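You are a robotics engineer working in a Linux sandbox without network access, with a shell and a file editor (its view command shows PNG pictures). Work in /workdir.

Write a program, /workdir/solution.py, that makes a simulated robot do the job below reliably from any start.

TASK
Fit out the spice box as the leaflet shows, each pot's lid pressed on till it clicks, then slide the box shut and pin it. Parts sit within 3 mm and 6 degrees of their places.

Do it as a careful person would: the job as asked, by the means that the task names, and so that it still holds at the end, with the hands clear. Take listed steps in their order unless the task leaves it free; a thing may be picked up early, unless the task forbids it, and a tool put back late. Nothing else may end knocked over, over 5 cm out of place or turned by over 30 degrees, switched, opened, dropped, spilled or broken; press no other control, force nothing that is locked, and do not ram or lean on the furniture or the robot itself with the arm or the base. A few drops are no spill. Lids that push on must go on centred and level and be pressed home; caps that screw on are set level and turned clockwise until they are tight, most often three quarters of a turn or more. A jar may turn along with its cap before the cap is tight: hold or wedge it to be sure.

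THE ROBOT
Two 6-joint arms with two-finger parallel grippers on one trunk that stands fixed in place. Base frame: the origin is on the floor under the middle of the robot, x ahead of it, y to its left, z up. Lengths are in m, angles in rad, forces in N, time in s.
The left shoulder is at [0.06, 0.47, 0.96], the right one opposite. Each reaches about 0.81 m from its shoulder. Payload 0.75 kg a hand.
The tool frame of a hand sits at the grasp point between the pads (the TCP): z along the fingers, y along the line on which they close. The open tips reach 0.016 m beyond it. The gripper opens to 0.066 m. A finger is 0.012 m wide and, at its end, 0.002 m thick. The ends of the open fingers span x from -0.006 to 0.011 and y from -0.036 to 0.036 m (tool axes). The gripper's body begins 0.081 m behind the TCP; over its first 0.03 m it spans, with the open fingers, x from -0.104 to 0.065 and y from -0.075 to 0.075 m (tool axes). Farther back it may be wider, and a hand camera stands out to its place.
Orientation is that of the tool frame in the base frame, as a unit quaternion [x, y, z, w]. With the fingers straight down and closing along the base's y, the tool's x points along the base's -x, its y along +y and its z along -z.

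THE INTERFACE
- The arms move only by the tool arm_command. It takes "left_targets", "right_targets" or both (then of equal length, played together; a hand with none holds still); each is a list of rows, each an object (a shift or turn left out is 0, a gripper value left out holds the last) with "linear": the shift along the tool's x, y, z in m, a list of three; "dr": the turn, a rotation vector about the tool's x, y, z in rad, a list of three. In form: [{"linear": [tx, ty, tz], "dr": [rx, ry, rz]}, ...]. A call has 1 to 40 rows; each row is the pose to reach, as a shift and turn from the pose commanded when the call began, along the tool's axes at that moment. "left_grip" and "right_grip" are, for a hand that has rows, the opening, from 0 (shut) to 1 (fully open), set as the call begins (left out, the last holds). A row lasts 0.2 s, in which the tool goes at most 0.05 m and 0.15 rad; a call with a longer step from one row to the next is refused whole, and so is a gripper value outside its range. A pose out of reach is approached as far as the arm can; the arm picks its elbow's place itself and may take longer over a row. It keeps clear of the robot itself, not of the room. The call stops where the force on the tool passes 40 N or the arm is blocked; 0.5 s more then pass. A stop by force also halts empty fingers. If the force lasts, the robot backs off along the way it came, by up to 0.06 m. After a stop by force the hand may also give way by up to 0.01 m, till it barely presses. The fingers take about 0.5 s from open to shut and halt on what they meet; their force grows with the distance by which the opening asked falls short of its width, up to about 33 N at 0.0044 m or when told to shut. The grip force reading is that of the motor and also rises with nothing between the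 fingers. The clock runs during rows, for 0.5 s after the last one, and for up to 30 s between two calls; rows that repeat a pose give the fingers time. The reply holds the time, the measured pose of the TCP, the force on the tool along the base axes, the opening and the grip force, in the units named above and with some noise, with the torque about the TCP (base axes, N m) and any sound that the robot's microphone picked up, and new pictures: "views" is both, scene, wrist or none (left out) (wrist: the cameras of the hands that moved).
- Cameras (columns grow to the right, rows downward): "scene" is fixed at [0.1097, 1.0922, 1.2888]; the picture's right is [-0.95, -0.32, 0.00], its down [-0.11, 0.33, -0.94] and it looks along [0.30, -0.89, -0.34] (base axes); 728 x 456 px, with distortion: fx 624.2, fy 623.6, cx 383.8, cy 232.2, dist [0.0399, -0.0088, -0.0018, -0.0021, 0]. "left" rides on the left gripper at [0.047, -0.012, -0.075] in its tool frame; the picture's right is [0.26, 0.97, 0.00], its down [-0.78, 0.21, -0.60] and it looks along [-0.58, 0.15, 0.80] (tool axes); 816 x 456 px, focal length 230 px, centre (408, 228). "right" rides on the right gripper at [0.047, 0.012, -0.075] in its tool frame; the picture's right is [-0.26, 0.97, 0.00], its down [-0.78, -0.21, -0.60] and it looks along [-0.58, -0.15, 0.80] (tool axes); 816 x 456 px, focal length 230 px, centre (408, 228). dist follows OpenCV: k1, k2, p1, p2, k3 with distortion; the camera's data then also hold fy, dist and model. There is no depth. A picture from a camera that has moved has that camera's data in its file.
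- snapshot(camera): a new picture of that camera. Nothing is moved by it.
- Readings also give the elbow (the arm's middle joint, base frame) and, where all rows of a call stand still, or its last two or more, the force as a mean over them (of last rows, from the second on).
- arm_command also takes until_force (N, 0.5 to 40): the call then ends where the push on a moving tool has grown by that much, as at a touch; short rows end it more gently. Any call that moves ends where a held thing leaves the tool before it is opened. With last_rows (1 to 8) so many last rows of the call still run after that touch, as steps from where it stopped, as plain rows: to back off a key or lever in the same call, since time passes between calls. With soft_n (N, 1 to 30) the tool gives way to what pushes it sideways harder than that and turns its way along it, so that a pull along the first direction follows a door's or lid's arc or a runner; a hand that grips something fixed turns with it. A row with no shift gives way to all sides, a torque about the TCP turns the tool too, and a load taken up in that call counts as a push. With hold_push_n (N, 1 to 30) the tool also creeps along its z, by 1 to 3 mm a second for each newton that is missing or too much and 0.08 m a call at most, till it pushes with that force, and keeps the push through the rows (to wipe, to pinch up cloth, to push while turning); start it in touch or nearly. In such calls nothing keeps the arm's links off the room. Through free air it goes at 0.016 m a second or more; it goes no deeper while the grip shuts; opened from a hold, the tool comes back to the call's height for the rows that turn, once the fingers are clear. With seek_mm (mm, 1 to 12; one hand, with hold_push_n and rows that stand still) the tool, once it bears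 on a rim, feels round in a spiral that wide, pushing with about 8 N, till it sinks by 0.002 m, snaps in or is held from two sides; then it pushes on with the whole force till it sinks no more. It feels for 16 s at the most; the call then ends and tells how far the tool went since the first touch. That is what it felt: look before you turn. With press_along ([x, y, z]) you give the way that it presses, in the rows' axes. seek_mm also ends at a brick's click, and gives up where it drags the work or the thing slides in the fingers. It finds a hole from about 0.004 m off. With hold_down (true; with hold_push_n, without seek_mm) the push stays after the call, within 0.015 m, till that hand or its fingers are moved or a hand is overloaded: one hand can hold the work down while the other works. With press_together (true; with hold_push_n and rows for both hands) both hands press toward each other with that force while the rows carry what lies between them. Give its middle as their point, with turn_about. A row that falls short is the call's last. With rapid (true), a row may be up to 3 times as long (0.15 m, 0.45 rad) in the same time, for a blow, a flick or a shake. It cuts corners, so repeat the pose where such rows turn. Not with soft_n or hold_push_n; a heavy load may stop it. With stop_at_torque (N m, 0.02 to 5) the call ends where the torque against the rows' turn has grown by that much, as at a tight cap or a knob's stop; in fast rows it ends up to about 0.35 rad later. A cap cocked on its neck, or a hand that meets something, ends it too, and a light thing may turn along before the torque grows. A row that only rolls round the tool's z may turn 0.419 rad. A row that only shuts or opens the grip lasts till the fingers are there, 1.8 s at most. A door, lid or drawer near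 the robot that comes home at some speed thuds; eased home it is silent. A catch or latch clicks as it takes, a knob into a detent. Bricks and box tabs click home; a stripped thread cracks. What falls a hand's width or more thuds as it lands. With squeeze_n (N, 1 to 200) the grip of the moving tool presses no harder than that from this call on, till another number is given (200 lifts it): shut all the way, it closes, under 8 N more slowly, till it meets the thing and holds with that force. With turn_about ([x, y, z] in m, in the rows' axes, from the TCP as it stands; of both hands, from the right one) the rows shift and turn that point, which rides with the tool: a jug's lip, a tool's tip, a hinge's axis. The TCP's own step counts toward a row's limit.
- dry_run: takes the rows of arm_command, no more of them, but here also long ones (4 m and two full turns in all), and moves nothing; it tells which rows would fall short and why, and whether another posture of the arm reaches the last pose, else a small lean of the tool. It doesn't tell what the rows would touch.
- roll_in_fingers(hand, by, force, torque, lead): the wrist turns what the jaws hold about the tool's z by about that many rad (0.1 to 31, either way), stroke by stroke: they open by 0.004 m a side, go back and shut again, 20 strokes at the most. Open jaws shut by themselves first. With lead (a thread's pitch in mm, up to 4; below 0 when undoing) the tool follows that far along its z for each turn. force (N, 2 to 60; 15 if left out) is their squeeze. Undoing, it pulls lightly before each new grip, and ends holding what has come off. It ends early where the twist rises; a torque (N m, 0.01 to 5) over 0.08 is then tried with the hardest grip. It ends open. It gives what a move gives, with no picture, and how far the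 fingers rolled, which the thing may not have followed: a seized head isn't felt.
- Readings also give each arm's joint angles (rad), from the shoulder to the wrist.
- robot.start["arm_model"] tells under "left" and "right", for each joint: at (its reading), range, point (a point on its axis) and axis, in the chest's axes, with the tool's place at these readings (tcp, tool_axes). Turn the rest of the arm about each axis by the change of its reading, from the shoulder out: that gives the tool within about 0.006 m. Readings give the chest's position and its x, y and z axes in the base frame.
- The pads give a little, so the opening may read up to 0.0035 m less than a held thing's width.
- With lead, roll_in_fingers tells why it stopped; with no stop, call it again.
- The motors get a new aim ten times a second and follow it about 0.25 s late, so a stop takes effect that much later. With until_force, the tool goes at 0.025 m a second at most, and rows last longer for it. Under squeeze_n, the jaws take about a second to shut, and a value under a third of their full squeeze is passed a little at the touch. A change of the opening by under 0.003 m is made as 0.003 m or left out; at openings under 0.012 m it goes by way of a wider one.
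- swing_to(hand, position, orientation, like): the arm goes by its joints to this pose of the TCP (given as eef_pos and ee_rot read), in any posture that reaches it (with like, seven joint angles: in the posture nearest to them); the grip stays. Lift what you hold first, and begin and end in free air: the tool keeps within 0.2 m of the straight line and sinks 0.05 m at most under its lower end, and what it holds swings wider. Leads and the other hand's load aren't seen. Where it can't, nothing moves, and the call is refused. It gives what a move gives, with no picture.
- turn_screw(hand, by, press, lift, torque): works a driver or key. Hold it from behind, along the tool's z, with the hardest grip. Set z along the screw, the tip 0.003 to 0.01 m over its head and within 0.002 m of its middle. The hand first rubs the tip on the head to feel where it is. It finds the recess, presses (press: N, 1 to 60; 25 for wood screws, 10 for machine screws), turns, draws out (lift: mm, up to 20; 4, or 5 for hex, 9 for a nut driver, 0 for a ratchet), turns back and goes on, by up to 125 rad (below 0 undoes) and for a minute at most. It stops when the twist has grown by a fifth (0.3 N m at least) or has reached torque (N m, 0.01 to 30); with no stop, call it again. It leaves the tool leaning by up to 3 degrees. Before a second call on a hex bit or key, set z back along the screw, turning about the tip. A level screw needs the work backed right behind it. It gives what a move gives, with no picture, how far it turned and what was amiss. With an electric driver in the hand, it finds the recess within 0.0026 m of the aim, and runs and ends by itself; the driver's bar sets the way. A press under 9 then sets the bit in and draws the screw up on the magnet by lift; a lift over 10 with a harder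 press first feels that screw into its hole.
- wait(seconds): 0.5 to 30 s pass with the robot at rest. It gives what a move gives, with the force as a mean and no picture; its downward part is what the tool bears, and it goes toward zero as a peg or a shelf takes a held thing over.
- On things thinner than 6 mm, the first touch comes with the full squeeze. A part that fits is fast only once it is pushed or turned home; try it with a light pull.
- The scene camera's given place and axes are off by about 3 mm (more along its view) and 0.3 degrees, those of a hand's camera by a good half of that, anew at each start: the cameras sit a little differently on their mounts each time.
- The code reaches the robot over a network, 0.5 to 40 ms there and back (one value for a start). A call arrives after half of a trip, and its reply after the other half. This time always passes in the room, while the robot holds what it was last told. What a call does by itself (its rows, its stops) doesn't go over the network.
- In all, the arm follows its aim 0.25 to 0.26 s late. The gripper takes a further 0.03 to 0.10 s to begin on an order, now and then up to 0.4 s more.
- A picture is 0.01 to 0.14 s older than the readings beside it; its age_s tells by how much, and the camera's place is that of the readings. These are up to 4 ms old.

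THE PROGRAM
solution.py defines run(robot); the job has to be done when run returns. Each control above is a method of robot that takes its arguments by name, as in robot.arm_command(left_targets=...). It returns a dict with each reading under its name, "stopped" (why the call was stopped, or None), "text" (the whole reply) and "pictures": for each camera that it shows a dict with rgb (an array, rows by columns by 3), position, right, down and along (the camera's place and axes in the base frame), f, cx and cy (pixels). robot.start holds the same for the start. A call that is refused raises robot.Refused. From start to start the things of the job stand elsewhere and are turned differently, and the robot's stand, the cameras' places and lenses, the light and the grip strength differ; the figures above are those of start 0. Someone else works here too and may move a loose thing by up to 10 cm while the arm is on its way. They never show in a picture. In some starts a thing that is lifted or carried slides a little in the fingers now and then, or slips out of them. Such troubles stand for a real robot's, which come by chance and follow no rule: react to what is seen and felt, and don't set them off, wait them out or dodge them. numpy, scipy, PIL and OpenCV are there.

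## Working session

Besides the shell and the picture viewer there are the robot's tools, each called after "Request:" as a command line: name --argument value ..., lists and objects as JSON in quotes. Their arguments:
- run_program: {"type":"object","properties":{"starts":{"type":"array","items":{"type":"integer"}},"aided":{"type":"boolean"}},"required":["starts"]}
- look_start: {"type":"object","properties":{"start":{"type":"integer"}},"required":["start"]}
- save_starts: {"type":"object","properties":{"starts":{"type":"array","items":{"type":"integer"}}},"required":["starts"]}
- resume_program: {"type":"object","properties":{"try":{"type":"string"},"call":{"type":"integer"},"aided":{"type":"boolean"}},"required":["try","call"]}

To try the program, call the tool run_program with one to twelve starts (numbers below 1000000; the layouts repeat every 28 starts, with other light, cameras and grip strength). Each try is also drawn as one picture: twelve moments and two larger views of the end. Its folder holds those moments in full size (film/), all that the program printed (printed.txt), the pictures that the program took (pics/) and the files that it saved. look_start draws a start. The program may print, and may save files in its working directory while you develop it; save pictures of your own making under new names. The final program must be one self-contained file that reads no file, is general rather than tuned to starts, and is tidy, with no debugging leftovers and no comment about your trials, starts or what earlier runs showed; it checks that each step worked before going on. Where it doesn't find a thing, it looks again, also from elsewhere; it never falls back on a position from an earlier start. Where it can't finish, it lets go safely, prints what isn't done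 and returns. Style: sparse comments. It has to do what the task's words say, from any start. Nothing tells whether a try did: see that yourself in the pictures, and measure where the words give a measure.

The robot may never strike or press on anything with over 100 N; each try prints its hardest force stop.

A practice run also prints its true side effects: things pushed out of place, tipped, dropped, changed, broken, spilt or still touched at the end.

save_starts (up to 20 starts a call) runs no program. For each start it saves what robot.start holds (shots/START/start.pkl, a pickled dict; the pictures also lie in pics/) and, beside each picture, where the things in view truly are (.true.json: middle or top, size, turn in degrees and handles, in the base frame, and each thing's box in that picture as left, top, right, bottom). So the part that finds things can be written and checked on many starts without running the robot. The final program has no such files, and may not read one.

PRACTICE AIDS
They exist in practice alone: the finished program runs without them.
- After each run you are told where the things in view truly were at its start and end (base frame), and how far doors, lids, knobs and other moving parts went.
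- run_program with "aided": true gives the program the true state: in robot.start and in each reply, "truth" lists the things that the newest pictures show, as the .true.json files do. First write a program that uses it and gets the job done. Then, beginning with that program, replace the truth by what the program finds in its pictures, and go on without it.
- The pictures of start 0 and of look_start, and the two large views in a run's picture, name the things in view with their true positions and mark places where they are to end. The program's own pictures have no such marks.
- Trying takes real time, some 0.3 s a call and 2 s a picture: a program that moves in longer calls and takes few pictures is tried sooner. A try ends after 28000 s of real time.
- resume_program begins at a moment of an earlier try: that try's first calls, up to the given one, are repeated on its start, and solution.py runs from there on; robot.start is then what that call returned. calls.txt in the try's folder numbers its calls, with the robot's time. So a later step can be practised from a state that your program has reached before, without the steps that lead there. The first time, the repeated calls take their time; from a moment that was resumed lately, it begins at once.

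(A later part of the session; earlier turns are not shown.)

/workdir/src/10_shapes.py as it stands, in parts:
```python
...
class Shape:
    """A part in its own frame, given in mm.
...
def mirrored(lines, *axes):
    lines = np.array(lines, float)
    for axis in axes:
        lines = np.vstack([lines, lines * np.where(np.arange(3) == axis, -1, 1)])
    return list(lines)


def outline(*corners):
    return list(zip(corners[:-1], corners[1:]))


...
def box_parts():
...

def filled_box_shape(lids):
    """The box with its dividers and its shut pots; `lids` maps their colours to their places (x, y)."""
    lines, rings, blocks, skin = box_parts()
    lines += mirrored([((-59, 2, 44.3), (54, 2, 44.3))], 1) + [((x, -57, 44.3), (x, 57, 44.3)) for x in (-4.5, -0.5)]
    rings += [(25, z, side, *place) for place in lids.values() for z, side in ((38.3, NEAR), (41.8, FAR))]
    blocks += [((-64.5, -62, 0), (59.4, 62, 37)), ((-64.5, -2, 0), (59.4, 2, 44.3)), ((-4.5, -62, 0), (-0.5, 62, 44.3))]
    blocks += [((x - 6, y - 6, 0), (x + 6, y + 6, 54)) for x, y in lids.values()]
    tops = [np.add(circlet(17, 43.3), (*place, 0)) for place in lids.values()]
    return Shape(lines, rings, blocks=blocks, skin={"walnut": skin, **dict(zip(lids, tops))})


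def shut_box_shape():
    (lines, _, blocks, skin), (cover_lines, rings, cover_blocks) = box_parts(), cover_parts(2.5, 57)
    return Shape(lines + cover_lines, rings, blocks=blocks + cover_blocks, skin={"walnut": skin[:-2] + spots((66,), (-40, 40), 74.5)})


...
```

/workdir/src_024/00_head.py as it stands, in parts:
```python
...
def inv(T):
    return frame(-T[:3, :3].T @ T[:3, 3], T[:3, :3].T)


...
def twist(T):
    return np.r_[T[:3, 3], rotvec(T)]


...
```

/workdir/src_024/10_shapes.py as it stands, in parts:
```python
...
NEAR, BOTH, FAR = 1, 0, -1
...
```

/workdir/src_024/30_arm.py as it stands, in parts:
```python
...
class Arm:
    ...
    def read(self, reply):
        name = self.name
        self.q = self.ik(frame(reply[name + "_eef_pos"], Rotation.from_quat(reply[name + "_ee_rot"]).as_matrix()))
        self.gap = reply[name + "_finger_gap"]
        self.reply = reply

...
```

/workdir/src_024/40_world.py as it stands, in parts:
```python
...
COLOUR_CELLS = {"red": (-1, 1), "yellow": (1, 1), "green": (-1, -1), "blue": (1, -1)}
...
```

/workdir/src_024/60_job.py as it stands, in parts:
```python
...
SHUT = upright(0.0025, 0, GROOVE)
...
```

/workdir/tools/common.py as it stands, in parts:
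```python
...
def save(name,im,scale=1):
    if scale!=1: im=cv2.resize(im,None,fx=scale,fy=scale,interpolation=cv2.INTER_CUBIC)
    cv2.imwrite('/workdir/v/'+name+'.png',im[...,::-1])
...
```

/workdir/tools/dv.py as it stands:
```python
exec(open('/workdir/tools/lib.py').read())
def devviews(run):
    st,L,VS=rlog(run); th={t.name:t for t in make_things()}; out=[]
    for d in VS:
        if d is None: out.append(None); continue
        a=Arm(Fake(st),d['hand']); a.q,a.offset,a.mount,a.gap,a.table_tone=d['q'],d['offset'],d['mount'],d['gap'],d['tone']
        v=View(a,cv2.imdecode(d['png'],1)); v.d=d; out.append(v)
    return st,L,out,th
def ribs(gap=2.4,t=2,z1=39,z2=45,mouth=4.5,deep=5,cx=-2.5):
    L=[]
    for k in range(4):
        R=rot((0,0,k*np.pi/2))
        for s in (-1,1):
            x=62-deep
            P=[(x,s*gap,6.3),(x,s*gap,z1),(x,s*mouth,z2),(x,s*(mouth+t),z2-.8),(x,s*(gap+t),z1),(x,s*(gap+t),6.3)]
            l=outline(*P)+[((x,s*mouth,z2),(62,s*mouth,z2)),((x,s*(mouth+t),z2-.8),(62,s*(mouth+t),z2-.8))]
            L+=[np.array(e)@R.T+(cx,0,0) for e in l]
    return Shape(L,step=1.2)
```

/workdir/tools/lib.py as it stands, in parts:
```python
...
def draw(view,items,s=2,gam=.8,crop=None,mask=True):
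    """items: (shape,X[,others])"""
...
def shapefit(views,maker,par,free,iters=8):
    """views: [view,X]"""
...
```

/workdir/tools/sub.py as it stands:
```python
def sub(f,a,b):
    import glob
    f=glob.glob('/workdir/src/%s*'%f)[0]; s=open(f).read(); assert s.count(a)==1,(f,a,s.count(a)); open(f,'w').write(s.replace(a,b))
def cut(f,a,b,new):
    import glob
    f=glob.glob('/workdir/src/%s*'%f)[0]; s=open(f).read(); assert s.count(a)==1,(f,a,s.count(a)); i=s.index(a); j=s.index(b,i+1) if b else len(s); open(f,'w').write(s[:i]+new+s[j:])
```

View /workdir/v/a.png

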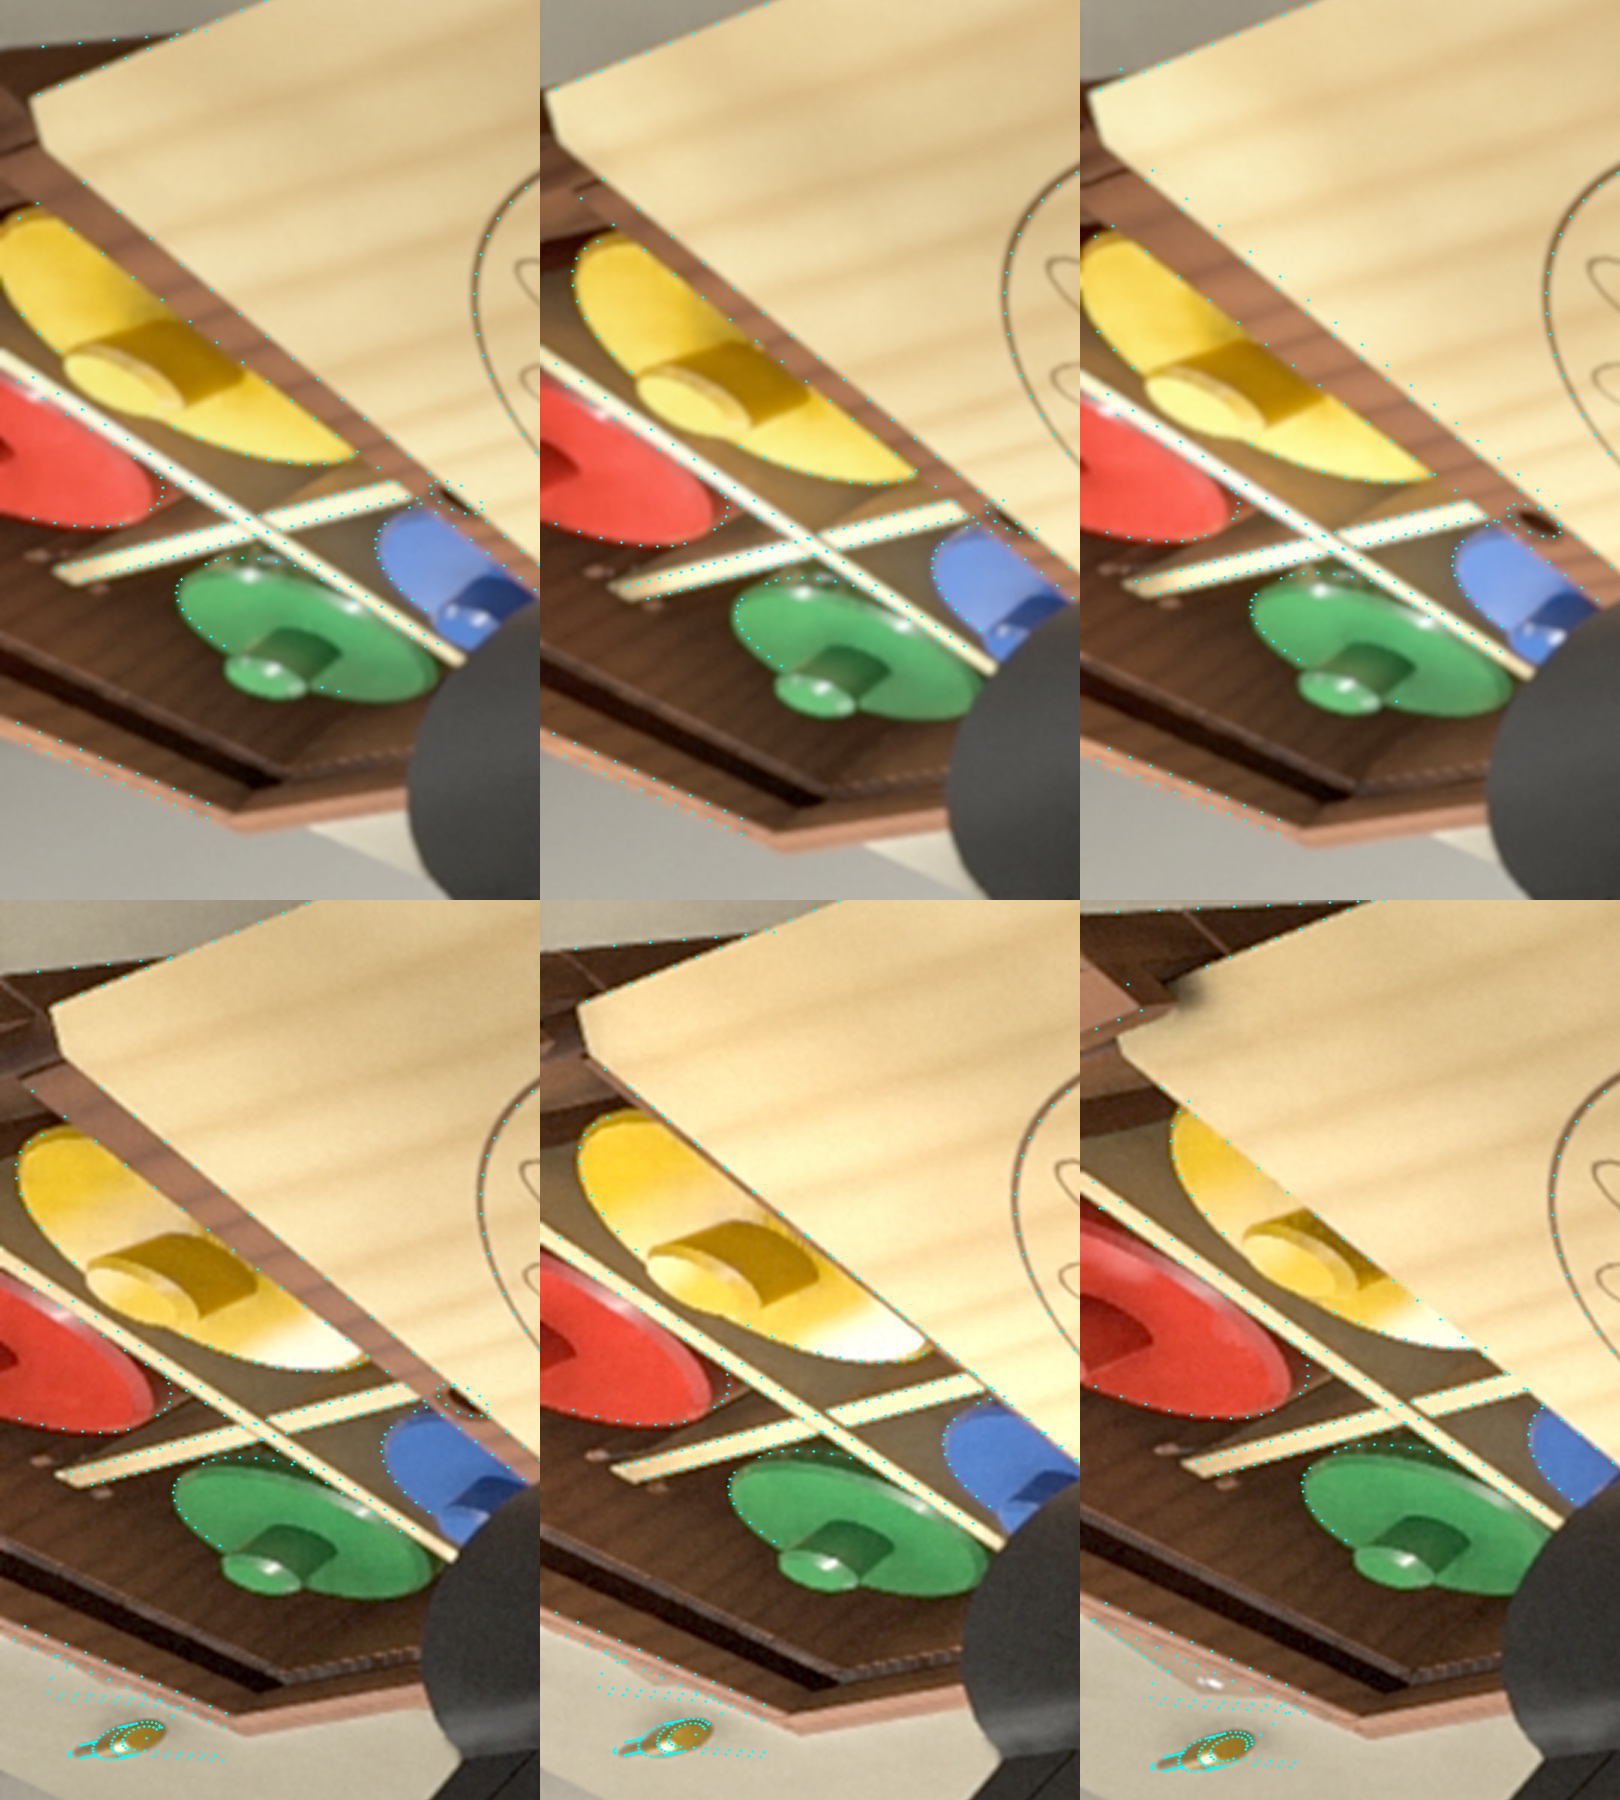

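```bash
cd /workdir; export OMP_NUM_THREADS=1 OPENBLAS_NUM_THREADS=1; cat > /tmp/t4.py <<'EOF'
exec(open('/workdir/tools/dv.py').read())
def maker(zn=40.5,zf=41.8,rn=25,rf=25,zd=44.3,g0=56.8,g1=62,zk=52.8,rk=7):
    lines, rings, blocks, skin = box_parts()
    lines += mirrored([((-59, 2, zd), (54, 2, zd))], 1) + [((x, -57, zd), (x, 57, zd)) for x in (-4.5, -0.5)]
    lines += [l for z in (g0,g1) for l in mirrored(outline((-64.5,0,z),(-64.5,62,z),(73.6,62,z)),1)]
    rings += [(r, z, side, *place) for place in lids.values() for r, z, side in ((rn,zn, NEAR), (rf,zf, FAR),(rk,zk,FAR))]
    blocks += [((-64.5, -62, 0), (59.4, 62, 37)), ((-64.5, -2, 0), (59.4, 2, 44.3)), ((-4.5, -62, 0), (-0.5, 62, 44.3))]
    blocks += [((x - 4.5, y - 4.5, 0), (x + 4.5, y + 4.5, 52)) for x, y in lids.values()]
    return Shape(lines, rings, blocks=blocks,step=2)
for run in ['024_start140','024_start133','024_start135','024_start137','024_start139','022_start130','022_start131','022_start132']:
    st,L,V,th=devviews(run); vs=[]
    for k,v in enumerate(V):
        if v and v.d['held']=='sliding lid' and 'red pot lid' in v.d['X'] and np.linalg.norm((v.d['X']['red pot lid']-v.d['X']['box'])[:3,3])<.07:
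            X=v.d['X']['box']; rel=twist(inv(X@SHUT)@v.d['X']['sliding lid'])*1000
            if abs(rel[1])>10 or abs(rel[2])>10 or rel[0]<140: continue
            lids={c:(inv(X)@v.d['X'][c+' pot lid'])[:2,3]*1000 for c in COLOUR_CELLS}
            vs.append([v,X,(th['sliding lid'].shape,v.d['X']['sliding lid'])])
    for i in (k-20,k-21): pass
    p=dict(zn=40.5,zf=41.8,rn=25,rf=25,zd=44.3,g0=56.8,g1=62,zk=52.8,rk=7)
    p=shapefit(vs,maker,p,['zn','zf','zd','g0','g1','zk'])
    print(run,np.round(list(lids.values()),1).ravel())
v,X,o=vs[0]
save('a',draw(v,[(maker(**p),X),o],5,.6,crop=((90,220),1000,1400),mask=True))
EOF
python3 /tmp/t4.py
```

```text
{'zn': 40.67, 'zf': 41.99, 'rn': 25.0, 'rf': 25.0, 'zd': 43.14, 'g0': 56.12, 'g1': 62.61, 'zk': 52.88, 'rk': 7.0} [0.69 0.65 0.66]
024_start140 [-34.5  32.1  29.6  32.9 -34.9 -33.   28.8 -31.8]
{'zn': 41.13, 'zf': 41.82, 'rn': 25.0, 'rf': 25.0, 'zd': 43.3, 'g0': 56.3, 'g1': 62.74, 'zk': 52.75, 'rk': 7.0} [0.73 0.73 0.74]
024_start133 [-34.6  32.2  28.9  32.4 -34.7 -31.1  29.2 -31.7]
{'zn': 41.19, 'zf': 42.33, 'rn': 25.0, 'rf': 25.0, 'zd': 43.94, 'g0': 56.06, 'g1': 62.69, 'zk': 53.46, 'rk': 7.0} [0.65 0.66 0.68]
024_start135 [-34.7  32.6  30.   32.1 -34.7 -32.3  29.4 -31.4]
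{'zn': 41.13, 'zf': 42.18, 'rn': 25.0, 'rf': 25.0, 'zd': 43.91, 'g0': 57.45, 'g1': 62.69, 'zk': 53.03, 'rk': 7.0} [0.7  0.69 0.7 ]
024_start137 [-35.3  32.1  29.6  32.7 -35.6 -32.3  29.4 -31.8]
{'zn': 41.12, 'zf': 42.2, 'rn': 25.0, 'rf': 25.0, 'zd': 43.81, 'g0': 56.09, 'g1': 62.61, 'zk': 53.2, 'rk': 7.0} [0.63 0.63 0.64]
024_start139 [-35.5  31.7  29.8  33.2 -34.5 -33.7  29.2 -30.9]
{'zn': 41.12, 'zf': 41.68, 'rn': 25.0, 'rf': 25.0, 'zd': 43.78, 'g0': 57.12, 'g1': 62.74, 'zk': 52.79, 'rk': 7.0} [0.79 0.83 0.85]
022_start130 [-34.1  33.2  29.3  31.8 -34.7 -31.9  29.3 -32.3]
{'zn': 41.23, 'zf': 42.02, 'rn': 25.0, 'rf': 25.0, 'zd': 43.86, 'g0': 56.28, 'g1': 62.8, 'zk': 52.99, 'rk': 7.0} [0.8  0.79 0.8 ]
022_start131 [-34.   32.3  29.6  31.4 -34.8 -32.7  29.9 -31.4]
{'zn': 41.06, 'zf': 41.99, 'rn': 25.0, 'rf': 25.0, 'zd': 43.44, 'g0': 57.31, 'g1': 62.67, 'zk': 53.05, 'rk': 7.0} [0.67 0.69 0.72]
022_start132 [-33.4  31.8  29.1  33.2 -35.8 -32.5  30.1 -32.2]
```

View /workdir/v/a.png

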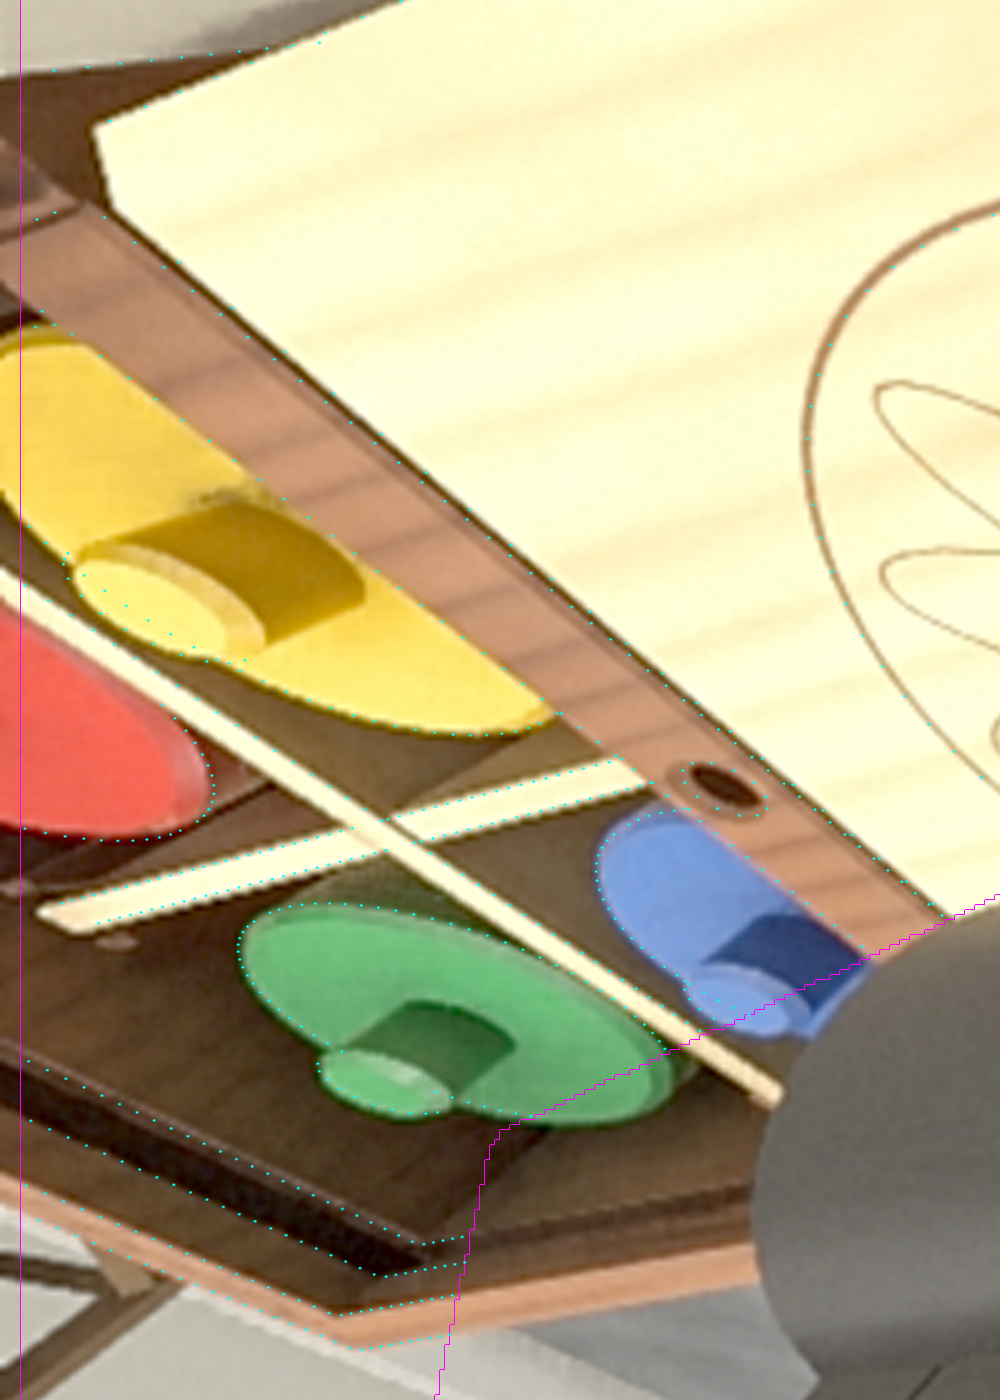

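```bash
cd /workdir; export OMP_NUM_THREADS=1 OPENBLAS_NUM_THREADS=1; cat > /tmp/e1.py <<'EOF'
exec(open('/workdir/tools/sub.py').read())
cut('10','def filled_box_shape','def shut_box_shape','''def filled_box_shape(lids):
    """The box with its dividers, and with shut pots at the places (x, y) in `lids`."""
    lines, rings, blocks, skin = box_parts()
    lines += mirrored([((-59, 2, 44), (54, 2, 44))] + outline((-64.5, 0, 62.7), (-64.5, 62, 62.7), (73.6, 62, 62.7)), 1)
    lines += [((x, -57, 44), (x, 57, 44)) for x in (-4.5, -0.5)]
    rings += [(*ring, x, y) for x, y in lids for ring in ((25, 41.1, NEAR), (25, 42, FAR), (7, 53, FAR))]
    blocks += [((-64.5, -62, 0), (59.4, 62, 37)), ((-64.5, -2, 0), (59.4, 2, 44)), ((-4.5, -62, 0), (-0.5, 62, 44))]
    blocks += [((x - 4.5, y - 4.5, 0), (x + 4.5, y + 4.5, 52)) for x, y in lids]
    return Shape(lines, rings, blocks=blocks, skin={"walnut": skin}, step=3)


''')
EOF
python3 /tmp/e1.py; sed -i "s/sh=filled_box_shape(.*/sh=filled_box_shape([(inv(X)@v.d['X'][c+' pot lid'])[:2,3]*1000 for c in COLOUR_CELLS])/" /tmp/t3.py; python3 /tmp/t3.py | cut -c1-150
```

```text
024_start140
   170 [149.2   1.    1.7  -2.   -5.6  -5. ] q 0.63 seen 0.36 like 0.94 [-0.5 -0.6 -0.  -0.4 -5.2 -2. ] | 0.63 [-0.5 -0.6 -0.1]
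   171 [148.6  -1.3   1.1 -10.9   1.    3.2] q 0.58 seen 0.37 like 0.96 [-0.3 -1.  -0.3 -5.3 -9.9  2.1] | 0.58 [-1.8 -1.6 -1. ]
   172 [143.9  -1.    1.7 -19.4   5.5   0.8] q 0.59 seen 0.34 like 0.96 [-0.6 -0.1  0.1  0.8 -4.7  3. ] | 0.59 [-0.8 -0.1  0.1]
   173 [133.4   3.1   0.9  12.1  13.9  -5.5] q 0.47 seen 0.32 like 0.00 [ 0.2  0.   2.8 -2.2  1.5  5.8] | 0.59 [-10.2  -0.6   0. ]
   174 [119.9   1.   -0.5 -14.6  12.7   5.1] q 0.30 seen 0.29 like 0.00 [-1.5 -2.4  1.4  2.5 -5.   0.3] | 0.51 [-24.6  -2.4   0.3]
   175 [ 90.8  -1.1  -0.7 -13.7  -1.8   2.5] q 0.37 seen 0.24 like 0.12 [ 2.4  1.4 -0.7 -6.7 -0.   0.9] | 0.37 [ 2.8  1.5 -0.5]
   176 [ 59.1   0.6  -0.4 -11.5  12.4  10.1] q 0.26 seen 0.19 like 0.00 [ 0.4  1.2  1.9 -1.4  1.7  4.4] | 0.37 [-28.9   2.7   1.4]
024_start133
   174 [148.6   2.3   0.9   3.8   1.3   1.3] q 0.69 seen 0.36 like 0.67 [-0.5 -0.3  0.1  4.9 -4.   4.6] | 0.69 [-1.7 -0.6 -0.4]
   175 [146.7  -0.6   0.7  -8.8   9.9   0.7] q 0.66 seen 0.37 like 0.64 [-0.7 -0.5  0.4  0.5 -9.7  4.8] | 0.66 [-2.  -0.7 -0.1]
   176 [143.8   0.2   1.6 -15.    5.2   3.2] q 0.67 seen 0.35 like 0.68 [-0.6 -0.4  0.2  0.6 -5.2  3.9] | 0.67 [-1.1 -0.6 -0.1]
   177 [135.4   0.1   1.2  -5.3  12.    4.9] q 0.71 seen 0.34 like 0.33 [-1.2 -0.2  0.5  6.3  3.1  5.7] | 0.72 [-2.2 -0.5  0.1]
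   178 [120.3   0.    1.    0.1  -0.    4.6] q 0.71 seen 0.30 like 0.00 [-1.2 -0.1 -0.   2.1  0.7  8.5] | 0.72 [-2.4 -0.3 -0.6]
   179 [90.2  1.   0.9  3.4 10.9  5.1] q 0.77 seen 0.24 like 0.64 [-1.2  0.4  0.1  4.2 -0.   7.7] | 0.77 [-1.7  0.4 -0.1]
   180 [60.9  0.4  1.4 -2.4 -9.6  4.4] q 0.86 seen 0.19 like 0.88 [-1.1  0.1 -0.1  2.7 -0.9  7.6] | 0.85 [-1.3  0.1 -0.2]
024_start135
   158 [151.7   1.4   1.6  -5.1   3.3   0.8] q 0.64 seen 0.48 like 0.96 [-0.4 -0.4  0.4 -0.7 -1.1  0.7] | 0.64 [-0.5 -0.4  0.3]
   159 [146.3  -0.5   2.9   1.3  -1.4   4.7] q 0.66 seen 0.47 like 0.99 [-0.7 -0.2 -0.2 -1.2  0.1  3.5] | 0.66 [-2.1 -0.5 -0.9]
   160 [142.3  -0.2   4.1  14.7 -16.9  -5.1] q 0.67 seen 0.45 like 0.79 [-0.5 -0.4 -0.1 -0.9  1.2  4.2] | 0.67 [-1.6 -0.6 -0.7]
   161 [135.4   0.2   0.9 -15.    9.4   5.7] q 0.67 seen 0.46 like 0.99 [-0.6 -0.2 -0.5 -2.6 -3.7  4. ] | 0.68 [-1.8 -0.4 -1. ]
   162 [122.2   0.1   0.3  -1.3   6.3   0.6] q 0.69 seen 0.40 like 0.97 [-0.3 -0.3 -0.5 -1.7  2.9  2.3] | 0.69 [-1.1 -0.4 -0.9]
   163 [90.6 -0.4  0.5  0.8 15.7 -2.8] q 0.75 seen 0.31 like 0.78 [ 0.1 -0.4 -0.1 -0.8  1.   2. ] | 0.75 [-0.4 -0.4 -0.3]
   164 [59.6  0.6  1.3 -5.9  4.5  2.8] q 0.81 seen 0.22 like 0.77 [ 0.3 -0.2  0.1 -1.3  3.4  0.4] | 0.81 [-0.1 -0.2 -0.1]
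024_start137
   159 [150.8  -0.9   0.7  -8.7  -4.8   5.4] q 0.69 seen 0.44 like 1.00 [ 0.2 -0.1  0.4  4.6 -2.5 -3.5] | 0.70 [ 0.3 -0.   0.4]
   160 [147.2   0.7   2.  -13.1   2.8  10.6] q 0.68 seen 0.43 like 1.00 [-0.  -0.1  0.1  0.  -6.3 -0.1] | 0.68 [-0.  -0.1  0.1]
   161 [141.5   0.8   3.3  -0.4  -1.    4.6] q 0.72 seen 0.41 like 0.75 [-0.4 -0.3  0.3 -1.2 -5.3  0.4] | 0.72 [-1.2 -0.4 -0.1]
   162 [135.4  -0.4   1.2   0.8  -0.1   0.1] q 0.70 seen 0.41 like 1.00 [ 0.1 -0.3 -0.2 -1.9 -5.7 -1.9] | 0.70 [ 0.2 -0.3 -0.2]
   163 [119.5   0.4   0.6  -2.2   6.9  -0.9] q 0.72 seen 0.36 like 1.00 [-0.1 -0.2 -0.2 -3.1 -3.  -1. ] | 0.72 [-0.7 -0.3 -0.5]
   164 [89.8  0.3  0.8 -3.7  6.7 -1.3] q 0.77 seen 0.28 like 1.00 [-0.9 -0.1 -0.3 -0.5 -2.2 -1.2] | 0.77 [-1.3 -0.2 -0.5]
   165 [59.8  0.6  0.9 -4.7  2.4  0.5] q 0.85 seen 0.22 like 1.00 [-0.4 -0.2 -0.3 -2.2  1.4  1.2] | 0.85 [-0.4 -0.2 -0.3]
024_start139
   188 [150.9   2.    0.1   5.1   0.9  -5.6] q 0.60 seen 0.36 like 1.00 [ 0.2  1.6  0.4  4.7 -0.8 -1.1] | 0.61 [-0.5  1.6  0.1]
   189 [146.9  -0.4   2.   -0.2  -0.9   4.1] q 0.61 seen 0.35 like 1.00 [-1.5  0.7 -0.2  2.9  0.2 -2.2] | 0.61 [0.1 1.1 0.5]
   190 [142.7  -0.3   2.8  -3.7  -3.4  -6.4] q 0.62 seen 0.36 like 0.53 [-1.5  0.8 -0.7  2.5  0.7 -0.9] | 0.62 [-2.   0.7 -0.9]
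   191 [135.5   0.5   0.6 -15.6  11.    1.6] q 0.61 seen 0.35 like 0.00 [-1.3  0.6 -0.9  1.  -2.8 -3.6] | 0.61 [-1.2  0.8 -0.8]
   192 [120.4   0.    1.   -7.8   2.8  -2.5] q 0.63 seen 0.31 like 0.00 [-0.3  0.6 -0.   1.6 -0.8  1.4] | 0.63 [-0.8  0.6 -0.3]
   193 [89.3  0.5  1.2  1.2  3.  -0.8] q 0.69 seen 0.25 like 1.00 [-1.   0.9  0.2  2.9 -4.   0.8] | 0.69 [-1.2  0.9  0.1]
   194 [61.  -0.6  1.2 -8.1  0.8  7.1] q 0.76 seen 0.21 like 1.00 [-0.2 -0.  -0.1  0.7 -0.3  0.9] | 0.76 [-0.3  0.  -0.2]
022_start130
   163 [149.5   1.9   1.4   2.9   2.6   1. ] q 0.73 seen 0.44 like 1.00 [ 0.  -0.1 -0.5 -2.7 -3.2 -1.3] | 0.73 [ 0.1 -0.1 -0.5]
   164 [147.7   0.8   2.7  -1.   -3.   -1. ] q 0.81 seen 0.42 like 1.00 [-0.2 -0.2 -0.4 -2.6 -2.1 -0.5] | 0.81 [-0.7 -0.3 -0.6]
   165 [142.1   0.5   1.8  -3.6   4.5   9.1] q 0.84 seen 0.42 like 0.76 [-0.3 -0.1 -0.3 -1.  -1.6 -0.5] | 0.84 [-0.3 -0.1 -0.3]
   166 [135.1   0.3   0.9  -1.1   3.7  -1.3] q 0.77 seen 0.40 like 1.00 [-0.1 -0.2 -0.1 -2.2  0.9 -0.8] | 0.77 [-0.5 -0.3 -0.3]
   167 [120.3   0.2   0.7  -3.4   4.7   2.6] q 0.88 seen 0.36 like 1.00 [ 0.   0.1 -0.1  0.   2.  -1.3] | 0.88 [-0.3  0.  -0.3]
   168 [90.7 -0.2  0.4 -7.8  5.1  2.7] q 0.88 seen 0.29 like 1.00 [ 0.6 -0.2 -0.4  0.8 -1.5 -2.3] | 0.88 [ 0.3 -0.2 -0.5]
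   169 [59.7  0.3  0.9 -9.4  2.5  8. ] q 0.89 seen 0.23 like 1.00 [ 0.6 -0.4  0.1 -1.6 -3.7 -0.5] | 0.89 [ 0.6 -0.4  0.2]
022_start131
   161 [149.4   0.7   4.1  -1.6   3.3   3.8] q 0.77 seen 0.42 like 1.00 [-0.7 -0.4 -0.3  2.9 -1.2  0.2] | 0.77 [-1.2 -0.5 -0.5]
   162 [147.8  -0.3   2.7   1.9  -0.7   4.1] q 0.76 seen 0.42 like 1.00 [-0.8 -0.2 -0.1  0.8  0.7  2.4] | 0.77 [-1.1 -0.3 -0.2]
   163 [141.9   0.5   2.7  -6.8   3.5   9.1] q 0.78 seen 0.41 like 0.76 [-1.  -0.4  0.1  2.  -2.8  7.4] | 0.78 [-1.5 -0.5 -0.1]
   164 [135.6   0.5   0.7   3.6   0.9  -1.3] q 0.76 seen 0.40 like 1.00 [-1.4  0.1 -0.1  1.5 -2.   6. ] | 0.76 [-1.7  0.  -0.3]
   165 [120.8   0.3   0.5  -1.2   1.2   3.2] q 0.81 seen 0.35 like 1.00 [-0.9 -0.5 -0.2  1.5 -0.4 10.6] | 0.81 [-1.3 -0.6 -0.4]
   166 [89.6 -0.4  1.   2.   8.1  2. ] q 0.81 seen 0.29 like 1.00 [-1.  -0.5  0.4  3.   0.2 10.2] | 0.81 [-1.5 -0.5  0.2]
   167 [ 60.7  -0.2   0.6   2.9  -8.  -11.8] q 0.87 seen 0.22 like 1.00 [-0.  -0.3 -0.  -1.2 -0.4  2.5] | 0.87 [-0.2 -0.3 -0.2]
022_start132
   161 [151.3  -0.5   1.7  -7.7  -1.3   7.6] q 0.67 seen 0.39 like 0.98 [ 0.1  0.2  0.3  2.1 -5.1 -3.7] | 0.67 [-0.1  0.2  0.2]
   162 [146.9   0.2   1.1  -2.3   4.3   8.3] q 0.64 seen 0.40 like 0.98 [-0.2  0.1 -0.1  2.  -5.2 -2. ] | 0.64 [-0.5  0.1 -0.2]
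   163 [143.2  -0.4   2.1  -3.2   0.2   5.9] q 0.69 seen 0.38 like 0.66 [-0.4  0.   0.   0.8 -3.1 -1.3] | 0.69 [-0.8 -0.  -0.2]
   164 [135.3   1.    0.5   0.4   3.5   1.8] q 0.73 seen 0.36 like 0.97 [-1.1  0.7 -0.2  4.5  4.4 -2.5] | 0.73 [-1.1  0.7 -0.2]
   165 [118.7  -0.2   0.5  -1.4   4.5  -1.1] q 0.72 seen 0.33 like 0.00 [-0.9  0.1 -0.2 -1.5  1.3 -2.4] | 0.72 [-1.5  0.  -0.4]
   166 [89.1 -0.4 -0.  -4.4  6.4  0.6] q 0.81 seen 0.26 like 1.00 [-1.5 -0.  -0.8 -1.   1.  -1.8] | 0.81 [-1.6 -0.  -0.9]
   167 [ 60.9  -0.2   0.4 -13.6   6.9   4.7] q 0.87 seen 0.22 like 1.00 [-0.5  0.  -0.5 -0.9  4.1  0.2] | 0.87 [-0.8  0.  -0.6]
```

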